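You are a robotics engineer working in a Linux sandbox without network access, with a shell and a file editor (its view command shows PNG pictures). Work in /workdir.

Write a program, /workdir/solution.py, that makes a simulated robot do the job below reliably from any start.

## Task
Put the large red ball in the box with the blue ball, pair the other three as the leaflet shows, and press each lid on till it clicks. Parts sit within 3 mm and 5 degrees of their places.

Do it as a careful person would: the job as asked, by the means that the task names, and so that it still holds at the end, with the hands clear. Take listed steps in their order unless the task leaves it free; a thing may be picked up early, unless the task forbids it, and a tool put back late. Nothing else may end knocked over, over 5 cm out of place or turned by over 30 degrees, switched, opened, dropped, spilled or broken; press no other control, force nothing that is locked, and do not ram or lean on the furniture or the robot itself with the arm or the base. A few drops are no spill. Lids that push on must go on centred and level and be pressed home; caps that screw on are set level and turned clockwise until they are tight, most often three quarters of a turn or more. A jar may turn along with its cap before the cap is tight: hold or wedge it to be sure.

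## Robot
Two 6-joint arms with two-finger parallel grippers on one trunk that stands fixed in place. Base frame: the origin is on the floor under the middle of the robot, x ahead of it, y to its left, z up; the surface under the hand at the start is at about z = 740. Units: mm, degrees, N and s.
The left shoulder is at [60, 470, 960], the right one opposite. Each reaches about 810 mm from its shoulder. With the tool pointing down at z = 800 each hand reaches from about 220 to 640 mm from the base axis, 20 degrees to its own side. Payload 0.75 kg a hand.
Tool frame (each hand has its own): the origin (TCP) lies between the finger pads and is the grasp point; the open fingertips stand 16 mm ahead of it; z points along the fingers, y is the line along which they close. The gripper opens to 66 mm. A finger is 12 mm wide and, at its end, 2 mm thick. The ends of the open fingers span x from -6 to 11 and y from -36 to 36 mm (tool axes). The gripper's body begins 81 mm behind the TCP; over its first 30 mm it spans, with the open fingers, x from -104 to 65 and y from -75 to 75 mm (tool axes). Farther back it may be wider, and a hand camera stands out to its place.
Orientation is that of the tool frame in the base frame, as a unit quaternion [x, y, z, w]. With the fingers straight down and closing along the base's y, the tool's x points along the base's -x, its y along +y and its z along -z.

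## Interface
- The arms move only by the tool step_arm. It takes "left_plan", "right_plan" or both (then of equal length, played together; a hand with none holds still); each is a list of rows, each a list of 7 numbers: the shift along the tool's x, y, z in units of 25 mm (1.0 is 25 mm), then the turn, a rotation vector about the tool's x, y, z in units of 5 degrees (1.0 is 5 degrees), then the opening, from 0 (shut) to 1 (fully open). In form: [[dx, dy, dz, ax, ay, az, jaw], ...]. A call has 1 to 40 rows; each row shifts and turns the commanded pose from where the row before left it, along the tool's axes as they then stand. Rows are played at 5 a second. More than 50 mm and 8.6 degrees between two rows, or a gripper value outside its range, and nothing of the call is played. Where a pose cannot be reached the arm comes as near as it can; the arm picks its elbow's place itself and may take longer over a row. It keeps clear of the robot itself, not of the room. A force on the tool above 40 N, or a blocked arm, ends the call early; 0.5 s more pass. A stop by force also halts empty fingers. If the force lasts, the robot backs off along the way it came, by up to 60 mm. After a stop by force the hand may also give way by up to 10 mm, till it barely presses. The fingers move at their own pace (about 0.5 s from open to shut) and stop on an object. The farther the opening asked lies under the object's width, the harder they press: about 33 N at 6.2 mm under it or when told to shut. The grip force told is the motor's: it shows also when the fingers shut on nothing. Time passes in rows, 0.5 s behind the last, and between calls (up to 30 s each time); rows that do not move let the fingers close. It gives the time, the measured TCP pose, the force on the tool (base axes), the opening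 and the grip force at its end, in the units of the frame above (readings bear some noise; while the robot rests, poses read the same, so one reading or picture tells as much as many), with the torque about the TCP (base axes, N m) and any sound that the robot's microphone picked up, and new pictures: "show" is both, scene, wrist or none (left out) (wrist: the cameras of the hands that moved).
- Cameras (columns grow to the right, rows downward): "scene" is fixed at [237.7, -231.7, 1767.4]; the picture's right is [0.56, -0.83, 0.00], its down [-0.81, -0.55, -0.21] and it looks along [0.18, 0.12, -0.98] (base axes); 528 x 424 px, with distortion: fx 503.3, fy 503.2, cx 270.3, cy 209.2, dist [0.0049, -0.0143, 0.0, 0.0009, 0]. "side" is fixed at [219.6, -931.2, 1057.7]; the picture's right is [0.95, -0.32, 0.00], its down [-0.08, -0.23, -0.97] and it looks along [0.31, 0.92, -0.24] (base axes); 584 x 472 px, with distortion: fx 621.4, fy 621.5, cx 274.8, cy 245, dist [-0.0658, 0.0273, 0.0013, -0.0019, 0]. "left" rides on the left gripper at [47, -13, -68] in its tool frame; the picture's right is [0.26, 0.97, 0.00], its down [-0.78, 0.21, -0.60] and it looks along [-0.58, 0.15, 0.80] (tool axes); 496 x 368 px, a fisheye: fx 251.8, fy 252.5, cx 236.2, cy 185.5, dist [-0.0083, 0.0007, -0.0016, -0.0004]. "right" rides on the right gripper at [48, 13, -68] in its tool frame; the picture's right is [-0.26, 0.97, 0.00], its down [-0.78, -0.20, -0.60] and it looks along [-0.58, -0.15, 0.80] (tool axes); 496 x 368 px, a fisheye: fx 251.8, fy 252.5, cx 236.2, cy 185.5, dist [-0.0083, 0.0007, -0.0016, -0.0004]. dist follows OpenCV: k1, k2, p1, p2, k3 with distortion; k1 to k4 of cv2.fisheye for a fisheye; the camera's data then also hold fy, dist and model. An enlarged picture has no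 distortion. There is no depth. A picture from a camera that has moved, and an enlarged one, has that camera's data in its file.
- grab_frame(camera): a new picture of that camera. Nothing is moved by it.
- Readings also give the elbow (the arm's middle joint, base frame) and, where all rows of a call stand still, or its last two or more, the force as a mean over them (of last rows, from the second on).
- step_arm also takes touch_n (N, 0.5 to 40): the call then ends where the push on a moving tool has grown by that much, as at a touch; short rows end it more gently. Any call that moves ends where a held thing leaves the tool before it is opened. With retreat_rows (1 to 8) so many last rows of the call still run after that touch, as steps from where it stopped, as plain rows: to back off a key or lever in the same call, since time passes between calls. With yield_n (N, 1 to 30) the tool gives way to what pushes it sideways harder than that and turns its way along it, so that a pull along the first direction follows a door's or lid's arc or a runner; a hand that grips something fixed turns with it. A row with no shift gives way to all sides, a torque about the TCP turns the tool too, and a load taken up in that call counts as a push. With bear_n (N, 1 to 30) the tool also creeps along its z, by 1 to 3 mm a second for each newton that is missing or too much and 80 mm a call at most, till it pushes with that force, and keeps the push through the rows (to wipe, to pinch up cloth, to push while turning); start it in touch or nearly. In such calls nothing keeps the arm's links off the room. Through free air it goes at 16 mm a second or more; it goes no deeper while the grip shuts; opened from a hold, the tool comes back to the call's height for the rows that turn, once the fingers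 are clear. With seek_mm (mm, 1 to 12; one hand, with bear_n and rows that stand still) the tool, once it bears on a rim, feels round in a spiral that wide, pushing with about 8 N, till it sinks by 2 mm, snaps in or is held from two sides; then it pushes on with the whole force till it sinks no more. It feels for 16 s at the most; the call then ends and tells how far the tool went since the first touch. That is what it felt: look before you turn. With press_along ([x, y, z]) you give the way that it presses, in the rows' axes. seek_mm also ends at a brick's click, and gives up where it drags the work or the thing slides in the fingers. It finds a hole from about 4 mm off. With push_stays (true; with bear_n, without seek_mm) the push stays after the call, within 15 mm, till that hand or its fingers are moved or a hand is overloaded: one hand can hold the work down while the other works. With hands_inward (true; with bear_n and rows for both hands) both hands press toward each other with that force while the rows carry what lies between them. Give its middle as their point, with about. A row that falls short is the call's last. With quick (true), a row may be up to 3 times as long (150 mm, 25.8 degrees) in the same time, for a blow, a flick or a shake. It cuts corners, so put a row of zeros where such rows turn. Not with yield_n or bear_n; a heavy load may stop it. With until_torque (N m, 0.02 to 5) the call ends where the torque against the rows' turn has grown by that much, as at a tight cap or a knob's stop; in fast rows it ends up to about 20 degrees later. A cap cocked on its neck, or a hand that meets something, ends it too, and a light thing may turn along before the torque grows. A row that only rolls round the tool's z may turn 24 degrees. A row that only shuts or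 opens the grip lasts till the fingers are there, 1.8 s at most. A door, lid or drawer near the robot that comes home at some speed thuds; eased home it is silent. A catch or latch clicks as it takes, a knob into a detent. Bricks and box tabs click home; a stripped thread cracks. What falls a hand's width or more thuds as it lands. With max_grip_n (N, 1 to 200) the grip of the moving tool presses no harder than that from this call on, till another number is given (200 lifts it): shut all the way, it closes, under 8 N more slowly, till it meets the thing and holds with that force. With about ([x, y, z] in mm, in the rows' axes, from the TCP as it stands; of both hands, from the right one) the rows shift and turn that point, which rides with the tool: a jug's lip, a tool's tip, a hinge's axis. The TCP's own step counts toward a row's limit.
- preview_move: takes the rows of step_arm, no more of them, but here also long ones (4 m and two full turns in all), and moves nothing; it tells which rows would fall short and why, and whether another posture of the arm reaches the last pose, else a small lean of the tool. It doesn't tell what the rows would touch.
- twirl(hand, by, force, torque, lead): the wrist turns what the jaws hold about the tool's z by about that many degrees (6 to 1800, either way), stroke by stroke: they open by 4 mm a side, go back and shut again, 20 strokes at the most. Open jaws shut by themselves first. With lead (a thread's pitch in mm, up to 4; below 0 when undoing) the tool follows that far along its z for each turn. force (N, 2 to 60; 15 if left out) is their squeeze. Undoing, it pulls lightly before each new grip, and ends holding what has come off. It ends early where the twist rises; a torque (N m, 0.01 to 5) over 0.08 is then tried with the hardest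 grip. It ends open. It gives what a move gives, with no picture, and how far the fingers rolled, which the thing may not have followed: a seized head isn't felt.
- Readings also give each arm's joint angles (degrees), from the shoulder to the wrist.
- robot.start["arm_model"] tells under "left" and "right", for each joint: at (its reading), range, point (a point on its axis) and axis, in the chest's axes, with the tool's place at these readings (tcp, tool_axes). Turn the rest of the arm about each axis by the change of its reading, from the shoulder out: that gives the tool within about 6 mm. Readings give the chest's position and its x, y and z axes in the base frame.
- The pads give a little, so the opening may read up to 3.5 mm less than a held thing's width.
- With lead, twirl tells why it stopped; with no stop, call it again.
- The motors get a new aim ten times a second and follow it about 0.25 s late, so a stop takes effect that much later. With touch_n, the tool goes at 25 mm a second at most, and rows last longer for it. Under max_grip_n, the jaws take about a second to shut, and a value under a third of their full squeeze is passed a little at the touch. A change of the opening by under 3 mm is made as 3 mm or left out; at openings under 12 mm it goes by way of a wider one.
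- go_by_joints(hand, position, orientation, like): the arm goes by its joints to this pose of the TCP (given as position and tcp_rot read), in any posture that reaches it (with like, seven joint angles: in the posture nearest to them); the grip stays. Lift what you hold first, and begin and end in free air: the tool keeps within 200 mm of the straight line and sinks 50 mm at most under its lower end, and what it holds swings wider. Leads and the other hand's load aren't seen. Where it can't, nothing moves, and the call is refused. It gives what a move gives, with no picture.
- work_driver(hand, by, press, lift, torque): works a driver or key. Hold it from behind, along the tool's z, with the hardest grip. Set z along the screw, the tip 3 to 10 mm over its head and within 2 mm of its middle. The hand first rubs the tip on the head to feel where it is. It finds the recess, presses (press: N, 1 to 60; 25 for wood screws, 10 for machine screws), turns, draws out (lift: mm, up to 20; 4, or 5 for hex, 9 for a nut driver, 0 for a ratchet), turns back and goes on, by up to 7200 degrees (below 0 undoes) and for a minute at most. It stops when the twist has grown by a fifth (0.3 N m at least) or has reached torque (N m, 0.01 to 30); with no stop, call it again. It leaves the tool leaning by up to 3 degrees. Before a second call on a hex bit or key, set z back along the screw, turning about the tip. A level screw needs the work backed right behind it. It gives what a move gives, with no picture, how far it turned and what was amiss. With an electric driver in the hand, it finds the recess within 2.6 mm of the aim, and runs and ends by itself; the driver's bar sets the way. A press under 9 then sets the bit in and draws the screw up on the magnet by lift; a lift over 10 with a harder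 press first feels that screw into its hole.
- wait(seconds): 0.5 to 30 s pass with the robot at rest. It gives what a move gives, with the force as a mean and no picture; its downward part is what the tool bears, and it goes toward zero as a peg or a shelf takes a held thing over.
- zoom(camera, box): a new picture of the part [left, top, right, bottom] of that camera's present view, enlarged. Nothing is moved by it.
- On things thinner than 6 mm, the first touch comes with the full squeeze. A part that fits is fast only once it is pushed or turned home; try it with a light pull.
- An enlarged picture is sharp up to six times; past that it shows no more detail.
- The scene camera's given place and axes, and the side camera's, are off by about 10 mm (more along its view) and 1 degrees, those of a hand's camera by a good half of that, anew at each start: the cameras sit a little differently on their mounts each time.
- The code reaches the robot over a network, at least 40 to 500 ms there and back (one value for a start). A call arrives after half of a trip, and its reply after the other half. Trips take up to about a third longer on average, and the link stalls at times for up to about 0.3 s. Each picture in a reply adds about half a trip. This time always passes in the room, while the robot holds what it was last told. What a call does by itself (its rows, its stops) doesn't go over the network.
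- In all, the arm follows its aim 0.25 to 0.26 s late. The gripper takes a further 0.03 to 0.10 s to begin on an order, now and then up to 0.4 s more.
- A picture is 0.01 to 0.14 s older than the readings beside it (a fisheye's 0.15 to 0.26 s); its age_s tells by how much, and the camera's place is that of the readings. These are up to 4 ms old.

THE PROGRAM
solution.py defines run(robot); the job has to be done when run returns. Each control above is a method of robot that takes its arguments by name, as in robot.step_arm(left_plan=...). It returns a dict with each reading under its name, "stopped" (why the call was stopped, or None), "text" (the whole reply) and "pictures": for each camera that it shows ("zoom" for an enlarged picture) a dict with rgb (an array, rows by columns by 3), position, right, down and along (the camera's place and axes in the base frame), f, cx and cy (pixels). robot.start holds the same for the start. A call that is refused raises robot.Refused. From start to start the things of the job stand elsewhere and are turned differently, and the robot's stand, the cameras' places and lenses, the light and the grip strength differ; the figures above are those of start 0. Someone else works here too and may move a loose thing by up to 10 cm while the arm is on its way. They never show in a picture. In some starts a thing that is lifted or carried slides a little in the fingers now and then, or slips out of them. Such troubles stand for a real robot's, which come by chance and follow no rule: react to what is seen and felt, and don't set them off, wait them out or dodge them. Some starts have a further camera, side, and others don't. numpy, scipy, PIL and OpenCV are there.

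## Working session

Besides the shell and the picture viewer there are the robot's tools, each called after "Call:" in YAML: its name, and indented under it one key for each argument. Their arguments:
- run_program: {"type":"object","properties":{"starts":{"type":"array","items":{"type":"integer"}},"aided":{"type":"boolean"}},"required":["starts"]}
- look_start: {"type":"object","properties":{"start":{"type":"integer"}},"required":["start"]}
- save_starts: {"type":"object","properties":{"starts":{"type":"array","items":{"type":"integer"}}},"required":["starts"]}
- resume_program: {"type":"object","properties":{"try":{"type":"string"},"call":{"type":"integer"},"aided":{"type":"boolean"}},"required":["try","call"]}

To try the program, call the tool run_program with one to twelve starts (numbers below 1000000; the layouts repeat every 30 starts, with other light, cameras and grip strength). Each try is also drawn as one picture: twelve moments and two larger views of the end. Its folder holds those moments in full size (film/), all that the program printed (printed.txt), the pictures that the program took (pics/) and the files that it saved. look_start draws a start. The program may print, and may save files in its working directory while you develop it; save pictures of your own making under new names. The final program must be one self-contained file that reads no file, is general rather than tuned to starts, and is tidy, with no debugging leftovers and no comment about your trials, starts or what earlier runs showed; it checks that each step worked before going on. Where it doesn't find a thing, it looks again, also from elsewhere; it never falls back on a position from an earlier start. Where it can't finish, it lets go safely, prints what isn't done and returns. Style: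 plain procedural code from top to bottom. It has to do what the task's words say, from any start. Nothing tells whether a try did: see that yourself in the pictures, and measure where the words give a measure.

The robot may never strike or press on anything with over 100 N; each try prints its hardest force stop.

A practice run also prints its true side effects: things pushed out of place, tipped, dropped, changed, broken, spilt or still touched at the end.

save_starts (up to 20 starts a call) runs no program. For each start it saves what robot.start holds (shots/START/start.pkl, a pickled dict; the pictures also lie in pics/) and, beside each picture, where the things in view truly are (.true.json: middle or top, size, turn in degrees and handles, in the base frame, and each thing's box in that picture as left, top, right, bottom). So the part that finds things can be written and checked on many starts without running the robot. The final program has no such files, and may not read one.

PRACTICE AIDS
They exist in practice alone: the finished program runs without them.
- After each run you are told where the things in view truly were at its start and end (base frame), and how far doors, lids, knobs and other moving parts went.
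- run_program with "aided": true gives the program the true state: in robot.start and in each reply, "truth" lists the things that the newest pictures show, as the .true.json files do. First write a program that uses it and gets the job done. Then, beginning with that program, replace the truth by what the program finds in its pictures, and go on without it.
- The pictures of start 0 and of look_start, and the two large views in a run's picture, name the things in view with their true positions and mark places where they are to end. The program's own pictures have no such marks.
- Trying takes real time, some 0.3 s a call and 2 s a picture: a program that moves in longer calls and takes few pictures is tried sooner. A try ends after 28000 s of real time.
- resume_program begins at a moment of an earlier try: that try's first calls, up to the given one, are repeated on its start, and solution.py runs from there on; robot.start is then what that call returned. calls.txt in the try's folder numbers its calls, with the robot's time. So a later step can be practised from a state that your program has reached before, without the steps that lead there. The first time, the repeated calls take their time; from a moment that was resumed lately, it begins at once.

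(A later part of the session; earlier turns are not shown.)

```bash
cd /workdir && cat src/p2* src/p3*
```

```text
# ---------------------------------------------------------------- edge models and their fit

def edge_points(start, end, higher, layer, spacing, weight=1.0):
    """Rows of: point, direction, side on which the layer is higher, layer, weight."""
    start, end = np.array(start, float), np.array(end, float)
    count = max(2, int(length(end - start) / spacing))
    points = start + np.outer((np.arange(count) + 0.5) / count, end - start)
    return np.c_[points, np.tile(np.r_[unit(end - start), higher, layer, weight], (count, 1))]


def rectangle_points(centre, half_x, half_y, inside, layer, spacing, weight=1.0):
    corners = np.array(centre) + np.array([[-1, -1, 0], [1, -1, 0], [1, 1, 0], [-1, 1, 0]]) * [half_x, half_y, 0]
    inward = np.array([[0, 1, 0], [-1, 0, 0], [0, -1, 0], [1, 0, 0]])
    return np.vstack([edge_points(corners[i], corners[(i + 1) % 4], inside * inward[i], layer, spacing, weight)
                      for i in range(4)])


def hidden_by_block(points, eye, low, high):
    way = eye - points
    way = np.where(np.abs(way) < 1e-9, 1e-9, way)
    a, b = (np.array(low) - points) / way, (np.array(high) - points) / way
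    enter, leave = np.minimum(a, b).max(1), np.maximum(a, b).min(1)
    return (enter < leave) & (leave > 0) & (enter < 1)


def hidden_by_ball(points, eye, centre, radius):
    way = unit(eye - points)
    along = ((centre - points) * way).sum(1)
    return (along > 0) & (np.linalg.norm(points + along[:, None] * way - centre, axis=1) < radius)


def rack_edges(eye, lidded=(), balls=()):
    """The rack's edges that can be seen from eye, all in the rack's frame."""
    parts = [rectangle_points((-12.7, 0, 8), 62.2, 165, -1, 1, 6, 0.5),
             rectangle_points((-12.7, 0, 0), 62.2, 165, -1, 1, 6, 0.3)]
    parts[0] = parts[0][((eye - parts[0][:, :3]) * parts[0][:, 6:9]).sum(1) < 0]
    blocks = [((-74.7, -164.8, 0.1), (49.3, 164.8, 7.8))]
    for box, y in enumerate(BOX_Y):
        parts.append(rectangle_points((-58.1, y, 8.1), 13, 28, 1, 0, 3))
        parts.append(rectangle_points((0, y, SHOULDER_Z), 37, 24, 1, 0, 3, 0.4 if box in lidded else 1))
        if box not in lidded:
            rim = rectangle_points((0, y, RIM_Z), 33.2, 20.2, 1, 0, 2.5)
            outward = -((eye - rim[:, :3]) * rim[:, 6:9]).sum(1) / (eye[2] - RIM_Z)
            parts.append(rim[(outward > 0.1) | (outward < -0.6)])
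            parts.append(rectangle_points((0, y, RIM_Z - 0.2), 29.8, 16.8, -1, 0, 2.5, 0.6))
        else:
            blocks.append(((-37, y - 24, SHOULDER_Z + 1), (37, y + 24, SHOULDER_Z + 19)))
        blocks += [((-41.5, y - 28.5, 8), (41.5, y + 28.5, 15)), ((-36.8, y - 23.8, 8), (36.8, y + 23.8, 21.8)),
                   ((-33.4, y - 20.4, 8), (33.4, y + 20.4, 29.6))]
    edges = np.vstack(parts)
    for low, high in blocks:
        edges = edges[~hidden_by_block(edges[:, :3], eye, low, high)]
    for centre in [np.array([SEAT_X, y, SEAT_Z]) for y in BOX_Y] + list(balls):
        edges = edges[~hidden_by_ball(edges[:, :3], eye, centre, BALL + 0.7)]
    return edges


def ball_edges(eye):
    """The outline of a ball that lies at the origin."""
    toward = unit(eye)
    across = unit(np.cross(toward, np.eye(3)[np.abs(toward).argmin()]))
    angles = np.linspace(0, 2 * np.pi, 90, endpoint=False)[:, None]
    spoke = np.cos(angles) * across + np.sin(angles) * np.cross(toward, across)
    sine = min(BALL / length(eye), 0.9)
    points = BALL * (sine * toward + np.sqrt(1 - sine * sine) * spoke)
    return np.c_[points, np.cross(toward, spoke), spoke, np.full(90, 3), np.ones(90)]


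def lid_edges(eye):
    """The outline of a lid that lies at the origin."""
    parts = []
    for axis in range(3):
        along, one, other = np.roll(np.eye(3), axis, 0)
        for a in (one, -one):
            for b in (other, -other):
                middle, half = (a + b) * LID, along * (LID - 1)
                if ((eye - middle) @ a > 0) != ((eye - middle) @ b > 0):
                    parts.append(edge_points(middle - half, middle + half, a + b, 2, 1.0))
    return np.vstack(parts)


def finger_section(opening, back, side):
    """Corners of a finger's cross-section, that far back from its tip, in the frame between the tips."""
    inner, outer = opening / 2 + 0.099 * back, opening / 2 + 1.93 + 0.426 * min(back, 58)
    front, rear = 4.9 + 0.202 * back + 0.8 * max(back - 54, 0), -4.9 - 0.361 * back
    return np.array([[front, side * outer, -back], [front, side * inner, -back],
                     [rear, side * inner, -back], [rear, side * outer, -back]])


def finger_edges(opening):
    parts = []
    for side in (-1, 1):
        tip, near, far = (finger_section(opening, back, side) for back in (0, 1, 36))
        parts += [edge_points(near[0], far[0], (0, side, 0), 0, 1.0), edge_points(near[2], far[2], (-1, 0, 0), 0, 1.0),
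                  edge_points(tip[1] - [1, 0, 0], tip[2] + [1, 0, 0], (0, 0, 1), 0, 0.6)]
    return np.vstack(parts)


def edge_view(picture, seen, edges):
    """Pixels of edge points, and the normals there that point to the higher side."""
    at, ahead, beside = (project(picture, apply(seen, edges[:, :3] + 0.2 * offset))
                         for offset in (0, edges[:, 3:6], edges[:, 6:9]))
    normal = unit(ahead - at) @ np.array([[0, 1], [-1, 0]])
    return at, normal * np.sign(((beside - at) * normal).sum(1, keepdims=True))


def edge_slopes(picture, at, normal, layer, reach):
    """The layer's rise along each normal, in half pixels from -reach to reach. Layer 3 is any change of colour."""
    steps = np.arange(-reach - 1, reach + 1.1, 0.5)
    line = at[:, None] + steps[None, :, None] * normal[:, None]
    across = (normal @ np.array([[0, 1], [-1, 0]]))[:, None]
    values, colours = (sum(sample(picture[name], line + k * across) for k in (-1.5, 0, 1.5)) / 3
                       for name in ("layers", "colour"))
    light = colours ** 2.2 / (2.2 * colours.mean(1, keepdims=True) ** 1.2 + 0.05)
    change = np.linalg.norm(light[:, 4:] - light[:, :-4], axis=2)
    slopes = np.dstack([values[:, 4:] - values[:, :-4], change])
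    return steps[2:-2], slopes[np.arange(len(at)), :, layer.astype(int)]


def refine_fit(picture, seen, guess, model, centre, spread, reaches):
    """Pulls the pose of a model in the camera's frame onto the edges in the picture."""
    failed = dict(seen=seen, score=0.0, share=0.0, count=0, doubt=np.diag(spread ** 2))
    for reach in reaches:
        edges = model(inverse(seen)[:3, 3])
        at, normal = edge_view(picture, seen, edges)
        keep = in_view(picture, at)
        edges, at, normal = edges[keep], at[keep], normal[keep]
        if len(edges) < 20:
            return failed
        steps, slope = edge_slopes(picture, at, normal, edges[:, 9], reach + 1)
        before, middle, after = slope[:, :-2], slope[:, 1:-1], slope[:, 2:]
        strength = np.where((middle >= before) & (middle > after), np.clip(middle / 0.12 - 0.15, 0, 1), 0)
        offsets = steps[1:-1] + 0.25 * (before - after) / np.minimum(before - 2 * middle + after, -1e-6)
        offsets = np.where(strength > 0, offsets, 0)
        jacobian = np.stack([((project(picture, apply(seen @ nudge(0.05 * step, centre), edges[:, :3])) - at)
                              * normal).sum(1) / 0.05 for step in np.eye(6)], 1)
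        so_far = gap(inverse(guess) @ seen @ pose(centre), pose(centre))
        step, index = np.zeros(6), np.arange(len(at))
        for width in (0.7 * reach, 0.5 * reach, 0.35 * reach):
            miss = offsets - (jacobian @ step)[:, None]
            liking = strength / (1 + (miss / width) ** 2) ** 2
            best = liking.argmax(1)
            weight = liking[index, best] * edges[:, 10]
            normal_matrix = jacobian.T @ (jacobian * weight[:, None]) + np.diag(spread ** -2.0)
            step = np.linalg.solve(normal_matrix, jacobian.T @ (weight * offsets[index, best]) - so_far / spread ** 2)
        seen = seen @ nudge(step, centre)
    penalty = 0.3 * (((so_far + step) / spread) ** 2).sum()
    return dict(seen=seen, score=weight.sum() - penalty, share=weight.sum() / edges[:, 10].sum(), count=len(edges),
                doubt=np.linalg.inv(normal_matrix))


def likely_poses(picture, guess, model, centre, spread, wanted):
    """Poses about the guess at which the model lies on edges, found by a shrinking random search."""
    edges = model(inverse(guess)[:3, 3])
    at, normal = edge_view(picture, guess, edges)
    size = np.array(picture["free"].shape[::-1])
    near = np.flatnonzero((np.abs(at - size / 2) < size / 2 + 20).all(1))
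    near = near[::max(1, len(near) // 250)]
    if len(near) < 20:
        return []
    edges, normal = edges[near], normal[near]
    layer, index = edges[:, 9].astype(int), np.arange(len(edges))
    random = np.random.default_rng(0)
    steps = random.normal(size=(1500, 6)) * spread
    for blur, scatter in ((3.0, 0.25), (2.0, 0.1), (1.3, 0.0)):
        layers = cv2.GaussianBlur(picture["layers"], (0, 0), blur)
        points = np.einsum("nij,mj->nmi", turn(steps[:, 3:]), edges[:, :3] - centre) + centre + steps[:, None, :3]
        at = project(picture, apply(guess, points))
        slope = sum(sample(np.gradient(layers, axis=1 - axis), at)[:, index, layer] * normal[:, axis]
                    for axis in (0, 1))
        score = (np.clip(slope * blur / 0.06, -0.5, 1) * in_view(picture, at) * edges[:, 10]).sum(1)
        order = np.argsort(0.3 * ((steps / spread) ** 2).sum(1) - score)[:40]
        steps, at = steps[order], at[order]
        if scatter:
            steps = np.vstack([steps, np.repeat(steps, 15, 0) + random.normal(size=(600, 6)) * spread * scatter])
    chosen = []
    for i in range(len(steps)):
        if len(chosen) < wanted and all(np.abs(at[i] - at[j]).mean() > 1.5 for j in chosen):
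            chosen.append(i)
    return [guess @ nudge(steps[i], centre) for i in chosen]


def fit_model(picture, guess, model, centre, spread, enough):
    """Best pose of a model in the camera's frame; spread is the guess's doubt in mm and degrees about centre."""
    centre, spread = np.array(centre, float), np.array(spread, float)
    reaches = (8, 6, 4, 3, 2.5, 2.5)
    best = refine_fit(picture, guess, guess, model, centre, spread, reaches)
    if best["share"] < enough:
        for start in likely_poses(picture, guess, model, centre, spread, 4):
            fit = refine_fit(picture, start, guess, model, centre, spread, reaches[1:])
            if fit["score"] > best["score"]:
                best = fit
    return best


# ---------------------------------------------------------------- finding things in a picture

def flat_view(picture, frame, half_x, half_y, step):
    """The picture as it falls on the x-y plane of a frame, with the place of each cell."""
    x, y = np.mgrid[-half_x:half_x + 0.01:step, -half_y:half_y + 0.01:step]
    places = apply(frame, np.dstack([x, y, 0 * x]))
    pixels = pixels_of(picture, places)
    return dict(rgb=sample(picture["colour"], pixels), seen=in_view(picture, pixels), places=places, step=step)


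def table_view(picture, height, step):
    """A view from above of the whole work area, in which the table's brightness is 1 and its warmth 0."""
    view = flat_view(picture, pose([500, 0, TABLE + height]), 340, 560, step)
    view["seen"] &= unit(picture["camera"][:3, 3] - view["places"])[..., 2] > 0.62
    tan = view["seen"] & (np.abs(warmth(view["rgb"]) - 0.17) < 0.06)
    if tan.sum() > 50:
        view["rgb"] /= np.percentile(view["rgb"][tan].mean(1), 60)
    view["warmth"] = warmth(view["rgb"])
    view["warmth"] -= np.median(view["warmth"][tan]) if tan.sum() > 50 else 0.16
    return view


def colour_balance(picture):
    """Gains that give the table, the commonest light colour in the work area, its tint under white light."""
    view = flat_view(prepared(picture), pose([450, 50, TABLE]), 170, 380, 5)
    colours = view["rgb"][view["seen"]]
    colours = colours[colours.mean(1) > 0.6 * np.percentile(colours.mean(1), 85)]
    tints = colours / colours.mean(1, keepdims=True)
    alike = np.linalg.norm(tints[::40, None] - tints[None], axis=2) < 0.03
    votes = alike.sum(1) * (warmth(tints[::40]) > np.percentile(warmth(tints), 5) + 0.06)
    return TABLE_TINT / np.median(tints[alike[votes.argmax()]], axis=0)


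def likeness(rgb, colour):
    """How well colours suit a ball, from 0 to 1."""
    top = rgb.max(-1)
    miss = np.linalg.norm(rgb / (top[..., None] + 1e-6) - np.float32(TINTS[colour]), axis=-1)
    if colour == "white":
        return np.clip(1.8 - miss / 0.11, 0, 1) * np.clip((top - 0.45) / 0.3, 0, 1)
    if colour == "black":
        return np.clip(1.5 - miss / 0.3, 0, 1) * np.clip((0.6 - top) / 0.15, 0, 1)
    return np.clip(1.6 - miss / 0.17, 0, 1) * np.clip(top / 0.2, 0, 1)


def within(view, frame, half_x, half_y):
    local = apply(inverse(frame), view["places"])
    return (np.abs(local[..., 0]) < half_x) & (np.abs(local[..., 1]) < half_y)


def coolness(view):
    """1 where a cell is light and greyer than the table, as paper and the lids are; 0.5 where that can't be told."""
    known = view["seen"] & (view["rgb"].mean(2) > 0.35)
    return np.where(known, np.clip((-view["warmth"] - 0.025) / 0.045, 0, 1), 0.5)


def pattern_scores(view, layer, pattern, size, angles):
    """For each cell, the best agreement of a turned pattern(x, y) with a layer, and the angle of that."""
    cells = int(size / view["step"])
    x, y = np.mgrid[-cells:cells + 1, -cells:cells + 1] * view["step"]
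    scores = []
    for angle in np.radians(angles):
        kernel = pattern(x * np.cos(angle) + y * np.sin(angle), y * np.cos(angle) - x * np.sin(angle))
        kernel = np.where(kernel > 0, kernel / kernel[kernel > 0].sum(), kernel / -kernel[kernel < 0].sum())
        scores.append(cv2.filter2D(np.float32(layer), -1, np.float32(kernel), borderType=cv2.BORDER_CONSTANT))
    return np.max(scores, 0), np.asarray(angles)[np.argmax(scores, 0)]


def peaks(score, apart, count):
    """The cells of the highest scores that lie some cells apart."""
    score, found = np.float32(score).copy(), []
    for _ in range(count):
        cell = np.unravel_index(score.argmax(), score.shape)
        found.append(cell)
        cv2.circle(score, (int(cell[1]), int(cell[0])), int(apart), -9.0, -1)
    return found


def rack_pattern(x, y):
    across = np.abs(y % 80 - 40)
    plate = (np.abs(x + 12.5) < 62) & (np.abs(y) < 165)
    label = (np.abs(x + 58) < 13) & (across < 28)
    wall = (np.abs(x) < 37) & (across < 24) & ((np.abs(x) > 29) | (across > 16))
    return plate * (2.0 * (label | wall) - 1)


def find_rack(picture):
    """The rack's frame on the table as this camera's data have it, or None."""
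    view = table_view(picture, 18, 3.0)
    layer = np.clip(view["rgb"].mean(2), 0.6, 1.5) * view["seen"]
    score, angle = pattern_scores(view, layer, rack_pattern, 185, np.arange(-45, 46, 3))
    fits = []
    for cell in peaks(score, 12, 3):
        guess = pose([*view["places"][cell][:2], TABLE], about_z(angle[cell]))
        fits.append(fit_model(picture, inverse(picture["camera"]) @ guess, rack_edges, (0, 0, 20),
                              (6, 6, 15, 0.8, 0.8, 2), 0.9))
    fit = max(fits, key=lambda one: one["score"])
    return picture["camera"] @ fit["seen"] if fit["share"] > 0.5 else None


def leaflet_pattern(x, y):
    paper = (x > 0) & (x < 25) & (np.abs(y) < LEAFLET_HALF)
    return 2.0 * paper - ((np.abs(x) < 25) & (np.abs(y) < LEAFLET_HALF + 40))


def find_leaflet(picture, rack):
    """The middle of the standing leaflet's foot, with x pointing behind it, or None."""
    view = table_view(picture, 0, 3.0)
    behind = apply(inverse(rack), view["places"])[..., 0] > 60
    score, angle = pattern_scores(view, coolness(view) * behind, leaflet_pattern, 250, np.arange(-40, 41, 1.5))
    cell = peaks(score * within(view, rack, 400, 280), 1, 1)[0]
    return pose(view["places"][cell], about_z(angle[cell])) if score[cell] > 0.45 else None


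def on_leaflet(view, leaflet):
    if leaflet is None:
        return np.zeros(view["seen"].shape, bool)
    local = apply(inverse(leaflet), view["places"])
    return (local[..., 0] > -3) & (np.abs(local[..., 1]) < LEAFLET_HALF + 8 + 0.8 * local[..., 0])


def find_boxed_colours(picture, rack):
    """For each colour that lies in a box at the start, the number of its box."""
    names = [boxed for _, boxed in PAIRS]
    patches = [flat_view(picture, rack @ pose([SEAT_X, y, SEAT_Z]), 6, 6, 1.0)["rgb"] for y in BOX_Y]
    suits = np.array([[likeness(patch, name).mean() for patch in patches] for name in names])
    return dict(zip(names, linear_sum_assignment(-suits)[1].tolist()))


def lid_pattern(x, y):
    outside = np.maximum(np.abs(x) - LID[0], np.abs(y) - LID[1])
    return 1.0 * (outside < 0) - ((outside > 4) & (outside < 12))


def fit_lid(picture, guess, spread):
    """A lid's frame near the guess, and the share of its outline that was found."""
    fit = fit_model(picture, inverse(picture["camera"]) @ guess, lid_edges, (0, 0, 0), spread, 0.85)
    return picture["camera"] @ fit["seen"], fit["share"] * (fit["count"] > 70)


def find_lids(picture, rack, leaflet, covered):
    """Frames of the lids that are not pressed on yet, the plainest first."""
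    view = table_view(picture, LID[2], 2.0)
    plate = rack @ pose([-12.5, 0, 0])
    on_rack = within(view, plate, 65, 168)
    if (on_rack & view["seen"]).any():
        view["warmth"][on_rack] -= np.percentile(view["warmth"][on_rack & view["seen"]], 65)
    layer = coolness(view) * ~on_leaflet(view, leaflet)
    for box in covered:
        layer[within(view, rack @ pose([0, BOX_Y[box], 0]), LID[0] + 10, LID[1] + 10)] = 0
    score, angle = pattern_scores(view, layer, lid_pattern, 62, np.arange(-90, 90, 6))
    lids = []
    for cell in peaks(score, 22, 6):
        if score[cell] > 0.5:
            lid, share = fit_lid(picture, pose(view["places"][cell], about_z(angle[cell])), (3, 3, 0.5, 0.1, 0.1, 4))
            if share > 0.5 and score[cell] + share > 1.2:
                lids.append(lid)
    return lids


def find_spots(picture, half_x, half_y, angles):
    """Frames on the bare table, between the arms, that have room for a thing of this size."""
    view = table_view(picture, 0, 4.0)
    bare = view["seen"] & (np.abs(cv2.blur(view["warmth"], (3, 3))) < 0.04)
    view["places"] = view["places"][::4, ::4]
    between = within(view, pose([400, 0, 0]), 200, 330)
    x, y = np.mgrid[-20:21, -20:21] * view["step"]
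    spots = []
    for angle in angles:
        kernel = np.float32((np.abs(np.dstack([x, y, 0 * x]) @ about_z(angle))[..., :2] <= [half_x, half_y]).all(2))
        taken = cv2.filter2D(np.float32(~bare), -1, kernel)[::4, ::4]
        spots += [pose(place, about_z(angle)) for place in view["places"][between & (taken < 1.5)]]
    return spots


def ball_scores(view, colour, radius):
    """For each cell, how much it looks like the middle of a round thing of that colour."""
    cells = int(1.7 * radius / view["step"])
    x, y = np.mgrid[-cells:cells + 1, -cells:cells + 1] * view["step"]
    far, angle = np.hypot(x, y) / radius, np.arctan2(y, x)
    smooth = cv2.GaussianBlur(view["rgb"], (0, 0), 0.7 / view["step"])
    gx, gy = (np.gradient(smooth, view["step"], axis=axis) for axis in (0, 1))
    power = (gx * gx + gy * gy).sum(2) + 0.02 ** 2
    ring = np.exp(-((far - 1) / 0.1) ** 2)
    ring, core = ring / ring.sum(), (far < 0.8) / (far < 0.8).sum()
    rounded = sum(cv2.filter2D(np.float32(field.sum(2) / power * view["seen"]), -1, np.float32(ring * wave))
                  for field, wave in ((gx * gx - gy * gy, np.cos(2 * angle)), (2 * gx * gy, np.sin(2 * angle))))
    coloured = cv2.filter2D(np.float32(likeness(view["rgb"], colour) * view["seen"]), -1, np.float32(core))
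    return np.maximum(rounded, 0) * coloured


def ball_candidates(view, colour, rack, leaflet):
    """The likeliest places of a ball in a view of the whole work area."""
    score = ball_scores(view, colour, BALL) * ~on_leaflet(view, leaflet)
    for side in (-1, 1):
        score[within(view, rack @ pose([-3, side * 176, 0]), 9, 9)] *= 0.5
    cells = peaks(score, BALL / view["step"], 3)
    return [view["places"][cell] for cell in cells if score[cell] > max(0.1, 0.5 * score[cells[0]])]


def fit_ball(picture, colour, near, reach, depth):
    """How plainly a ball shows, and its middle; it is sought up to reach across the line of sight, depth along it."""
    camera = picture["camera"]
    sight = unit(near - camera[:3, 3])
    across = unit(np.cross(camera[:3, 1], sight))
    axes = np.c_[across, np.cross(sight, across), sight]
    distance = length(near - camera[:3, 3])
    view = flat_view(picture, pose(near, axes), reach + 16, reach + 16, 0.6)
    inside = np.linalg.norm(view["places"] - near, axis=2) <= reach
    top, guess = 0.0, near
    for scale in 1 + np.array([0, -0.75, 0.75, -1.5, 1.5]) * depth / distance:
        score = ball_scores(view, colour, BALL / scale) * inside
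        cell = peaks(score, 1, 1)[0]
        if score[cell] > top + 0.02:
            top, guess = float(score[cell]), camera[:3, 3] + scale * (view["places"][cell] - camera[:3, 3])
    seen = inverse(camera) @ pose(guess, axes)
    fit = refine_fit(picture, seen, seen, ball_edges, np.zeros(3), np.array([2, 2, depth, 0.01, 0.01, 0.01]),
                     (4, 3, 2, 2))
    return top * (fit["share"] > 0.3), (camera @ fit["seen"])[:3, 3]
```

```bash
cd /workdir && cat src/p4* src/p5*
```

```text
# ---------------------------------------------------------------- the arms' model

def new_arm(start, hand):
    """What is known of an arm. Its "errors" are: base shift, joint offsets, tool shift and tool lean."""
    model = start["arm_model"][hand]
    shoulder, elbow, wrist = np.array(model["point"])[[1, 3, 5]]
    arm = dict(hand=hand, shoulder=shoulder + start["chest position"], upper=length(elbow - shoulder),
               fore=length(wrist - elbow), palm=length(model["tcp"] - wrist), errors=np.zeros(14), sightings=[],
               lags=[[] for _ in range(6)], opening=OPEN, lost=False)
    take_readings(arm, start)
    arm["aim"] = arm["tcp"]
    arm["mount"] = inverse(arm["tcp"] @ TIPS) @ told_camera(start["pictures"][hand])
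    return arm


def forward(arm, joints):
    waist = about_z(joints[0])
    forearm = waist @ about_y(joints[1] + joints[2])
    axes = forearm @ about_z(joints[3]) @ about_y(joints[4]) @ about_z(joints[5])
    elbow = arm["shoulder"] + arm["upper"] * (waist @ about_y(joints[1]))[:, 2]
    return pose(elbow + arm["fore"] * forearm[:, 2] + arm["palm"] * axes[:, 2], axes)


def backward(arm, tcp):
    """Joint angles for a TCP pose; the elbow comes out straight where the pose is too far."""
    wrist = tcp[:3, 3] - arm["palm"] * tcp[:3, 2] - arm["shoulder"]
    upper, fore = arm["upper"], arm["fore"]
    bend = np.arccos(np.clip((wrist @ wrist - upper ** 2 - fore ** 2) / (2 * upper * fore), -1, 1))
    lift = np.arccos(wrist[2] / length(wrist)) - np.arctan2(fore * np.sin(bend), upper + fore * np.cos(bend))
    joints = np.degrees([np.arctan2(wrist[1], wrist[0]), lift, bend])
    rest = (about_z(joints[0]) @ about_y(joints[1] + joints[2])).T @ tcp[:3, :3]
    return np.r_[joints, np.degrees([np.arctan2(rest[1, 2], rest[0, 2]), np.arccos(np.clip(rest[2, 2], -1, 1)),
                                     np.arctan2(rest[2, 1], -rest[2, 0])])]


def tool_error(errors):
    return pose(errors[9:12], turn([errors[12], errors[13], 0])) @ TIPS


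def tips_at(arm, joints):
    """The true frame between the fingertips at these joint readings."""
    errors = arm["errors"]
    return pose(errors[:3]) @ forward(arm, joints + errors[3:9]) @ tool_error(errors)


def joints_for(arm, tips):
    errors = arm["errors"]
    return backward(arm, pose(-errors[:3]) @ tips @ inverse(tool_error(errors))) - errors[3:9]


def tips_now(arm):
    return tips_at(arm, arm["joints"])


def joint_effects(arm, joints, point):
    """How a point that rides with the tool shifts for a degree of each joint."""
    here = apply(forward(arm, joints), point)
    return np.array([apply(forward(arm, joints + 0.01 * step), point) - here for step in np.eye(6)]).T / 0.01


def take_readings(arm, reply):
    """Keeps an arm's readings; the finely read position refines the coarsely read joint angles."""
    hand = arm["hand"]
    sign = -SIDE[hand]
    joints = np.array(reply[hand + "_joint angles"])[[0, 1, 3, 4, 5, 6]] * [sign, 1, 1, sign, 1, sign] + KINK
    miss = reply[hand + "_position"] - forward(arm, joints)[:3, 3]
    arm["joints"] = joints + np.linalg.pinv(joint_effects(arm, joints, np.zeros(3))) @ miss
    arm["tcp"] = forward(arm, arm["joints"])
    arm["width"] = reply[hand + "_gripper_width"]
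    arm["force"] = np.array(reply.get(hand + "_mean force", reply[hand + "_ft_force"]))


def learn_errors(arm):
    """Fits the arm's errors to all the true poses that its camera has taken from the rack."""
    sightings = arm["sightings"][:6] + arm["sightings"][6:][-24:]
    doubt = np.array([15, 15, 4, 1.5, 1.2, 1.5, 2.5, 2.5, 2.5, 2, 2, 2, 0.4, 0.4])

    def misses(errors):
        base, tool = pose(errors[:3]), tool_error(errors)
        return np.concatenate([errors / doubt] + [
            weight @ gap(base @ forward(arm, joints + errors[3:9]) @ tool, tips) for joints, tips, weight in sightings])

    for _ in range(3):
        miss = misses(arm["errors"])
        jacobian = np.array([misses(arm["errors"] + 0.01 * step) - miss for step in np.eye(14)]).T / 0.01
        trust = np.ones(len(miss))
        for _ in range(4):
            step = np.linalg.lstsq(jacobian * trust[:, None], -miss * trust, rcond=None)[0]
            trust[14:] = (1 + ((miss + jacobian @ step)[14:] / 3) ** 2) ** -0.5
        arm["errors"] = arm["errors"] + step
        if np.abs(step).max() < 0.5:
            break


def loads(arm, joints):
    """Roughly what each joint bears of the arm's weight, in N m."""
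    waist, tcp = about_z(joints[0]), forward(arm, joints)
    forearm = waist @ about_y(joints[1] + joints[2]) @ about_z(joints[3])
    wrist = np.cross(UP, 0.7 * tcp[:3, 2])
    elbow = wrist + np.cross(UP, 3.45 * forearm[:, 2])
    return np.array([0, elbow @ waist[:, 1] + 6.3 * np.sin(np.radians(joints[1])), elbow @ waist[:, 1],
                     wrist @ forearm[:, 2], wrist @ forearm[:, 1], 0])


def lag_limits(arm, joints):
    """By how much each joint's aim must lead for the joint to slide down (row 0) or up (row 1).

    The joints sag and stick. The estimate is a regression on the lags that this arm has shown so far.
    """
    load = loads(arm, joints)
    limits = np.zeros((2, 6))
    for j in range(6):
        rows = np.array([[*joints, load[j], way, 0] for way in (-1, 1)] + arm["lags"][j][-50:])
        where, borne, way, lag = rows[:, :6], rows[:, 6], rows[:, 7], rows[:, 8]
        usual = SAG[j] * borne + way * (DRAG[j] + DRAG_PER_LOAD[j] * np.abs(borne))
        terms = np.c_[0.15 + 0 * way, 0.4 * SAG[j] * borne, 0.4 * (usual - SAG[j] * borne)]
        apart = ((where[:, None, :5] - where[None, :, :5]) ** 2).sum(2)
        kin = terms @ terms.T + 0.015 * np.exp(-apart / 200) * (1 + (way[:, None] == way))
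        limits[:, j] = usual[:2] + kin[:2, 2:] @ np.linalg.solve(kin[2:, 2:] + 0.012 * np.eye(len(rows) - 2),
                                                                 (lag - usual)[2:])
    return limits


# ---------------------------------------------------------------- moving

def play(job, arm, aims, **options):
    """Sends the arm through commanded TCP poses, and keeps its readings and the sounds that were heard.

    The arm takes shifts to a tenth of a mm and turns to a hundredth of a degree; each row makes up for the last.
    """
    for begin in range(0, len(aims), 40):
        rows, last = [], arm["aim"]
        for aim in aims[begin:begin + 40]:
            step = inverse(last) @ aim
            shift, angles = step[:3, 3].round(1), turn_of(step[:3, :3]).round(2)
            rows.append([*(shift / 25).tolist(), *(angles / 5).tolist(), float(np.clip(arm["opening"] / OPEN, 0, 1))])
            last = last @ pose(shift, turn(angles))
        reply = job["robot"].step_arm(**{arm["hand"] + "_plan": rows}, **options)
        arm["aim"] = last
        take_readings(arm, reply)
        job["clicks"] += "snap" in reply["text"] or "click" in reply["text"]
        if reply["stopped"] or "out of reach" in reply["text"]:
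            arm["aim"], arm["lost"] = arm["tcp"], True
            raise RuntimeError(f"{arm['hand']} arm: {reply['stopped'] or 'out of reach'}")


def follow(job, arm, path):
    """Takes the joints along a path, with the aim leading each one by its friction, and ends without strain."""
    start, path = arm["joints"], np.array(path)
    early, last = lag_limits(arm, start), lag_limits(arm, path[-1])
    way, aims = np.zeros(6), []
    moving = np.abs(path - start).max(0) > LEAST_STEP
    for i, change in enumerate(np.diff(path, axis=0, prepend=[start])):
        way = np.where(moving & (np.abs(change) > 1e-4), np.sign(change), way)
        limits = early + (last - early) * (i + 1) / len(path)
        aims.append(path[i] + limits.mean(0) + way * (limits[1] - limits[0]) / 2)
    aims += [aims[-1]] * 3 + [path[-1] + last.mean(0)]
    aims = np.clip(aims, AIM_LIMITS[0], AIM_LIMITS[1])
    play(job, arm, [forward(arm, aim) for aim in aims])
    load, lag = loads(arm, arm["joints"]), aims[-2] - arm["joints"]
    slid = (way * (arm["joints"] - np.vstack([start, path[:-1]]))).max(0)
    for j in np.flatnonzero((slid > 3 * LEAST_STEP) | (way * (path[-1] - arm["joints"]) > 2 * LEAST_STEP)):
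        arm["lags"][j].append([*arm["joints"], load[j], way[j], lag[j]])


def hand_axes(lean, spin):
    """Tool axes whose z has the level part lean, turned by spin from the usual way round."""
    sine = min(length(lean), 0.999)
    axis = unit(np.array([lean[1], -lean[0], 0.0]))
    return turn(axis * np.degrees(np.arcsin(sine))) @ about_z(spin) @ about_y(180)


def spin_of(tips):
    return -heading(hand_axes(tips[:2, 2], 0).T @ tips[:3, :3])


def straight_path(arm, start, goal, step):
    """Frames on the straight way of the fingertips; the wrist rolls the way that its joint allows."""
    a, b = joints_for(arm, start), joints_for(arm, goal)
    spin, roughly = spin_of(start), (b[0] - a[0]) - (b[5] - a[5])
    roll = (spin_of(goal) - spin - roughly + 180) % 360 - 180 + roughly
    shift, lean = goal[:3, 3] - start[:3, 3], goal[:2, 2] - start[:2, 2]
    count = int(1.3 * max(length(shift) / step, (abs(roll) + 80 * length(lean)) / 6.5)) + 2
    parts = np.arange(1, count + 1) / count
    parts = parts - 0.3 * np.sin(2 * np.pi * parts) / (2 * np.pi)
    return [pose(start[:3, 3] + s * shift, hand_axes(start[:2, 2] + s * lean, spin + s * roll)) for s in parts]


def move(job, arm, goals, step):
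    """Moves the fingertips straight from one goal to the next, by about step mm a row."""
    frames = [tips_now(arm)]
    for goal in goals:
        frames += straight_path(arm, frames[-1], goal, step)
    follow(job, arm, [joints_for(arm, frame) for frame in frames[1:]])


def settle(job, arm, goal, tolerance, step=2.0):
    """Moves to a goal nearby, and goes on correcting till the readings show it within the tolerance."""
    for _ in range(10):
        miss = gap(goal, tips_now(arm))
        if length(miss[:2]) < tolerance and abs(miss[2]) < 1.2 and length(miss[3:]) < 0.3 + tolerance:
            return
        move(job, arm, [goal], step)


def push_down(job, arm, joints, force):
    """Strains the soft joints so that the fingertips, if held at these joint angles, push straight down."""
    strain = GIVE * -joint_effects(arm, joints, TIPS[:3, 3])[2] * np.degrees(force) / 1000
    limits = lag_limits(arm, joints)
    aim = joints + strain + limits.mean(0) + np.clip(strain / 0.2, -1, 1) * (limits[1] - limits[0]) / 2
    aims = np.clip(np.linspace(backward(arm, arm["aim"]), aim, 7), AIM_LIMITS[0], AIM_LIMITS[1])
    play(job, arm, [forward(arm, aim) for aim in [*aims[1:], aims[-1]]])


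def set_fingers(job, arm, opening, **options):
    arm["opening"] = opening
    play(job, arm, [arm["aim"]] * 6, **options)


def take_up_aim(job, arm):
    """Makes the commanded pose known, at the start and after a stop. The hand has to be in free air."""
    aim = forward(arm, arm["joints"] + lag_limits(arm, arm["joints"]).mean(0))
    reply = job["robot"].go_by_joints(hand=arm["hand"], position=aim[:3, 3].tolist(),
                                      orientation=Rotation.from_matrix(aim[:3, :3]).as_quat().tolist())
    arm["aim"], arm["lost"] = aim, False
    take_readings(arm, reply)


def park(job, arm):
    """Takes a hand out to its side, clear of the other arm and of the scene camera's view."""
    now = tips_now(arm)
    place = np.array([380, 540 * SIDE[arm["hand"]], TABLE + 170])
    if length(now[:3, 3] - place) > 60:
        spin = np.clip(arm["joints"][0] - arm["joints"][5], -90, 90)
        move(job, arm, [raised(now, max(TABLE + 80 - now[2, 3], 0)), pose(place, hand_axes([0, 0], spin))], 35)


# ---------------------------------------------------------------- looking

def scene_picture(job):
    picture = prepared(job["robot"].grab_frame(camera="scene")["pictures"]["scene"], job["balance"])
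    return dict(picture, camera=job["scene"], name="scene")


def enlarged(job, picture, points):
    """A new, enlarged picture of the part of a picture that holds these points."""
    size = np.array(picture["free"].shape[::-1])
    pixels = pixels_of(picture, points)
    span = size * np.clip((np.ptp(pixels, axis=0) / size).max(), 1 / 6, 1)
    corner = np.clip((pixels.min(0) + pixels.max(0) - span) / 2, 0, size - span)
    reply = job["robot"].zoom(camera=picture["name"], box=[int(value) for value in (*corner, *(corner + span))])
    return dict(prepared(reply["pictures"]["zoom"], picture["balance"]), camera=picture["camera"])


def corners(frame, half_x, half_y):
    return apply(frame, [[x, y, 0] for x in (-half_x, half_x) for y in (-half_y, half_y)])


def raw_hand_picture(job, arm):
    return job["robot"].grab_frame(camera=arm["hand"])["pictures"][arm["hand"]]


def hand_picture(job, arm):
    """A picture of the hand's camera, with the fingers masked and the camera's true pose as the model has it."""
    picture = prepared(raw_hand_picture(job, arm), arm["balance"])
    picture.update(camera=tips_now(arm) @ arm["mount"], name=arm["hand"])
    fingers = np.zeros(picture["free"].shape, np.uint8)
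    for side in (-1, 1):
        for back in range(0, 80, 4):
            points = np.vstack([finger_section(arm["width"], back + more, side) for more in (0, 4)])
            pixels = project(picture, apply(inverse(arm["mount"]), points))
            cv2.fillConvexPoly(fingers, cv2.convexHull(np.rint(pixels).astype(np.int32)), 1)
    picture["free"] &= cv2.dilate(fingers, disc(4)) == 0
    return picture


def find_mount(job, arm):
    """Finds where the camera sits on the hand, from the outline of the fingers."""
    picture = prepared(raw_hand_picture(job, arm))
    edges = finger_edges(arm["width"])
    fit = fit_model(picture, inverse(picture["camera"]) @ arm["tcp"] @ TIPS, lambda eye: edges, (0, 0, 0),
                    (5, 5, 6, 0.3, 0.3, 0.3), 0.97)
    arm["mount"], arm["balance"] = inverse(fit["seen"]), colour_balance(picture)
    return fit["share"] > 0.8


def sight_rack(job, arm, picture):
    """Takes the camera's true pose from the rack in the picture, and learns the arm's errors from it."""
    rack, tips = job["rack"], tips_now(arm)
    spread = np.array([3, 3, 3, 1, 1, 1]) * (3.5 if len(arm["sightings"]) < 5 else 0.7)
    fit = fit_model(picture, inverse(picture["camera"]) @ rack, lambda eye: rack_edges(eye, job["covered"]),
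                    apply(inverse(rack), tips[:3, 3]), spread, 0.9 if len(arm["sightings"]) < 5 else 0.55)
    if fit["share"] < 0.45 or fit["count"] < 120:
        return False
    picture["camera"] = rack @ inverse(fit["seen"])
    axes = np.kron(np.eye(2), rack[:3, :3])
    doubt = 4 * axes @ fit["doubt"] @ axes.T + np.diag([0.25, 0.25, 0.25, 0.08, 0.08, 0.08]) ** 2
    arm["sightings"].append((arm["joints"], picture["camera"] @ inverse(arm["mount"]),
                             np.linalg.inv(np.linalg.cholesky(doubt))))
    learn_errors(arm)
    return True


def calibrate(job, arm):
    """Looks at the rack from several poses, to learn how the true hand differs from its readings."""
    side, rack = SIDE[arm["hand"]], job["rack"][:3, 3]
    middle = np.array([min(rack[0] - 50, 460), side * max(side * rack[1] + 60, 30), TABLE])
    outward = unit(middle[:2] - arm["shoulder"][:2])
    views = ((190, 0.3 * outward, 0), (130, (0.45, 0), 20 * side), (100, (0.1, -0.45 * side), -50 * side),
             (130, 0.25 * outward, -100 * side), (110, (0.5, 0), -170 * side), (90, 0.3 * outward, -170 * side))
    mounted = False
    for _ in range(2):
        for height, lean, spin in views:
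            move(job, arm, [pose(middle + height * UP, hand_axes(lean, spin))], 30)
            mounted = mounted or find_mount(job, arm)
            if mounted:
                sight_rack(job, arm, hand_picture(job, arm))
        if len(arm["sightings"]) >= 5:
            return
    raise RuntimeError(f"the {arm['hand']} hand's camera does not find the rack")


# ---------------------------------------------------------------- planning

def seat_of(job, box):
    """Where a loose ball is to lie in a box."""
    return apply(job["rack"], [-SEAT_X, BOX_Y[box], SEAT_Z])


def home_of(job, box):
    """The frame of a lid that is on a box."""
    return job["rack"] @ pose([0, BOX_Y[box], SHOULDER_Z + LID[2]])


def obstacles(job, spared=None):
    """The blocks that a hand keeps off, as inverse frames and half sizes; the thing at spared is left out."""
    rack = job["rack"]
    blocks = [(pose([0, 0, TABLE - 100]), (2000, 2000, 100)), (pose([0, 0, TABLE]), (190, 2000, 100)),
              (rack @ pose([-12.7, 0, 0]), (62.2, 165, 8))]
    for box, y in enumerate(BOX_Y):
        frame = rack @ pose([0, y, 0])
        blocks += [(frame, (41.5, 28.5, 15)), (frame @ pose([SEAT_X, 0, SEAT_Z]), (9, 9, BALL))]
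        for side in (-1, 1):
            blocks += [(frame @ pose([side * 33, 0, 0]), (3, 23, RIM_Z)),
                       (frame @ pose([0, side * 20, 0]), (36, 3, RIM_Z))]
    if job["leaflet"] is not None:
        blocks.append((job["leaflet"] @ pose([0, 0, 0], about_y(-LEAFLET_SLOPE)) @ pose([150, 0, -100]),
                       (190, LEAFLET_HALF + 8, 106)))
    things = [(pose(ball), (10, 10, BALL)) for ball in job["balls"].values()] + [(lid, LID) for lid in job["lids"]]
    blocks += [(home_of(job, box), LID) for box in job["covered"]]
    blocks += [thing for thing in things if spared is None or length(thing[0][:3, 3] - spared) > 15]
    return np.array([inverse(frame) for frame, _ in blocks]), np.array([half for _, half in blocks], float)


def hand_points(opening):
    """Points on a hand's surface, in the frame between the fingertips."""
    sections = [finger_section(opening, back, side) for back in (0, 6, 14, 25, 40, 58, 75) for side in (-1, 1)]
    fingers = [np.vstack([section, (section[0] + section[3]) / 2]) for section in sections]
    body = (np.mgrid[-38:29:3j, -77:77:7j, -92:-118:2j], np.mgrid[40:63:2j, -28:28:3j, -90:-116:2j],
            np.mgrid[-123:-63:3j, -26:26:3j, -117:-163:2j])
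    return np.vstack(fingers + [part.reshape(3, -1).T for part in body])


def reach_cost(arm, tips):
    """Grows toward the joints' limits."""
    joints = joints_for(arm, tips)
    room = np.minimum(joints - PLAN_LIMITS[0], PLAN_LIMITS[1] - joints) / PLAN_EASE
    return AT_LIMIT * (np.maximum(1 - room, 0) ** 4).sum()


def touch_cost(blocks, points, tips):
    """Grows as a part of the hand comes near a block; parts far from the fingertips keep more room."""
    frames, halves = blocks
    local = apply(tips, points) @ frames[:, :3, :3].transpose(0, 2, 1) + frames[:, None, :3, 3]
    room = ((np.abs(local) - halves[:, None]).max(2) + 0.06 * points[:, 2]).min() / 6
    return AT_LIMIT * max(1 - room, 0) ** 4


def pose_cost(arm, blocks, points, tips):
    """How badly a pose suits a hand that comes down to it from above."""
    cost = reach_cost(arm, tips)
    if cost > 8 * AT_LIMIT:
        return np.inf
    return max(cost, reach_cost(arm, raised(tips, 50))) + touch_cost(blocks, points, tips)


def grip_of(shape):
    """The fingertips' frame in a thing's frame; a shape is (heading, lean, roll, shift along the heading, rise)."""
    angle, lean, roll, shift, rise = shape
    axes = about_z(angle - 90) @ about_y(roll) @ about_z(90) @ about_y(180 - lean)
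    return pose(about_z(angle) @ [shift, 0, rise], axes)


def shape_cost(shape, most_rise):
    parts = np.abs(shape[1:]) / [56, 24, 33, most_rise]
    return parts ** 2 @ [1.5, 12, 3, 4] + AT_LIMIT * (parts ** 12).sum()


def shapes_of(headings, rolls=(0,), shifts=(0,)):
    """Shapes whose hand leans about the line along which the fingers close."""
    return [np.array([angle, lean, roll, -np.sign(lean) * shift, 0.0]) for roll in rolls for shift in shifts
            for angle in headings for lean in (0, 12, -12, 22, -22, 30, -30, 38, -37, 44)]


def best_shape(cost, shapes, freedom):
    """The cost and the shape of the best of some shapes; where none is easy, they are varied by the freedom."""
    ranked = sorted(((cost(shape), shape) for shape in shapes), key=first)[:4]
    if ranked[0][0] > 2.5:
        random = np.random.default_rng(0)
        for i in range(len(ranked)):
            for scale in np.geomspace(1, 0.15, 150):
                shape = ranked[i][1] + scale * random.normal(size=5) * freedom
                ranked[i] = min(ranked[i], (cost(shape), shape), key=first)
    return min(ranked, key=first)


def ball_tips(ball, shape):
    return pose(ball) @ grip_of(shape) @ pose([0, 0, BALL_DEPTH])


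def ball_grasp(job, arm, ball, spared):
    """The cost and the pose of an arm's best hold on a ball that lies at this place."""
    blocks, points = obstacles(job, spared), hand_points(BALL_OPENING)
    cost, shape = best_shape(lambda one: pose_cost(arm, blocks, points, ball_tips(ball, one)) + shape_cost(one, 3),
                             shapes_of(range(0, 360, 15)), (10, 5, 6, 0, 1))
    return cost, ball_tips(ball, shape)


def ball_release(job, arm, box):
    """The cost and the pose of an arm's best way to let a ball go into a box, from the height of its rim."""
    ball = seat_of(job, box) + 12 * UP
    blocks, points = obstacles(job, ball), hand_points(2 * BALL + 4)
    cost, shape = best_shape(lambda one: pose_cost(arm, blocks, points, ball_tips(ball, one)) + shape_cost(one, 7),
                             shapes_of(range(0, 360, 15)), (10, 5, 0, 0, 2))
    return cost, ball_tips(ball, shape)


def lid_grasp(job, arm, lid):
    """The cost and the pose of an arm's best hold on a lid, whatever is to come after."""
    blocks, points = obstacles(job, lid[:3, 3]), hand_points(LID_OPENING)
    cost, shape = best_shape(lambda one: pose_cost(arm, blocks, points, lid @ grip_of(one)) + shape_cost(one, 6),
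                             shapes_of((0, 180), (0, 8, -8), (0, 20)), (0, 5, 4, 6, 2))
    return cost, lid @ grip_of(shape)


def lid_hold(arm, blocks, points, lid, grip):
    """The cost and the pose of the better of the two ways round in which a grip holds a lid at a frame."""
    poses = [lid @ pose([0, 0, 0], about_z(angle)) @ grip for angle in (0, 180)]
    return min(((pose_cost(arm, blocks, points, tips), tips) for tips in poses), key=first)


def lid_holds(job, lid, spared):
    """For both hands and all the grips with which a lid can be put on, the costs and poses at this frame."""
    blocks, points = obstacles(job, spared), hand_points(LID_OPENING)
    costs, holds = [], []
    for arm in job["arms"].values():
        for shape in shapes_of((0,), (0,), (0, 18)):
            cost, tips = lid_hold(arm, blocks, points, lid, grip_of(shape))
            costs.append(cost + shape_cost(shape, 6) / 2)
            holds.append((arm, tips))
    return np.array(costs), holds


def lid_press(job, arm, box):
    """The cost and the pose of an arm's best way to set its shut fingers on the middle of a box's lid."""
    top = raised(home_of(job, box), LID[2])
    blocks, points = obstacles(job, home_of(job, box)[:3, 3]), hand_points(0)
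    cost, shape = best_shape(lambda one: pose_cost(arm, blocks, points, top @ grip_of(one)) + 2 * shape_cost(one, 1)
                             + reach_cost(arm, raised(top, -40) @ grip_of(one)), shapes_of(range(0, 360, 15)),
                             (10, 5, 0, 0, 0))
    return cost, top @ grip_of(shape) @ pose([-4.9 * np.sign(shape[1]), 0, 0])


def travel(job, arm, goal, step):
    """Takes a hand up, across and down to a goal; where it must, it turns nearer to its own side."""
    now = tips_now(arm)
    start, end = (raised(frame, max(CARRY_Z - frame[2, 3], 0)) for frame in (now, goal))
    middle, inward = (start[:3, 3] + end[:3, 3]) / 2, np.array([400, 200 * SIDE[arm["hand"]], CARRY_Z])
    routes = [[end]] + [[pose(middle + part * (inward - middle), frame[:3, :3]) for frame in (start, end)] + [end]
                        for part in (0.4, 0.7, 1)]
    blocks, points = obstacles(job), hand_points(arm["width"])
    costs = [max(reach_cost(arm, frame) + 3 * touch_cost(blocks, points, raised(frame, -8))
                 for a, b in zip([start] + route, route) for frame in straight_path(arm, a, b, 25)) + 1.5 * rank
             for rank, route in enumerate(routes)]
    for goals, pace in (([start], 8), (routes[np.argmin(costs)], step), ([goal], 8)):
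        if length(gap(goals[-1], tips_now(arm))) > 5:
            move(job, arm, goals, pace)
```

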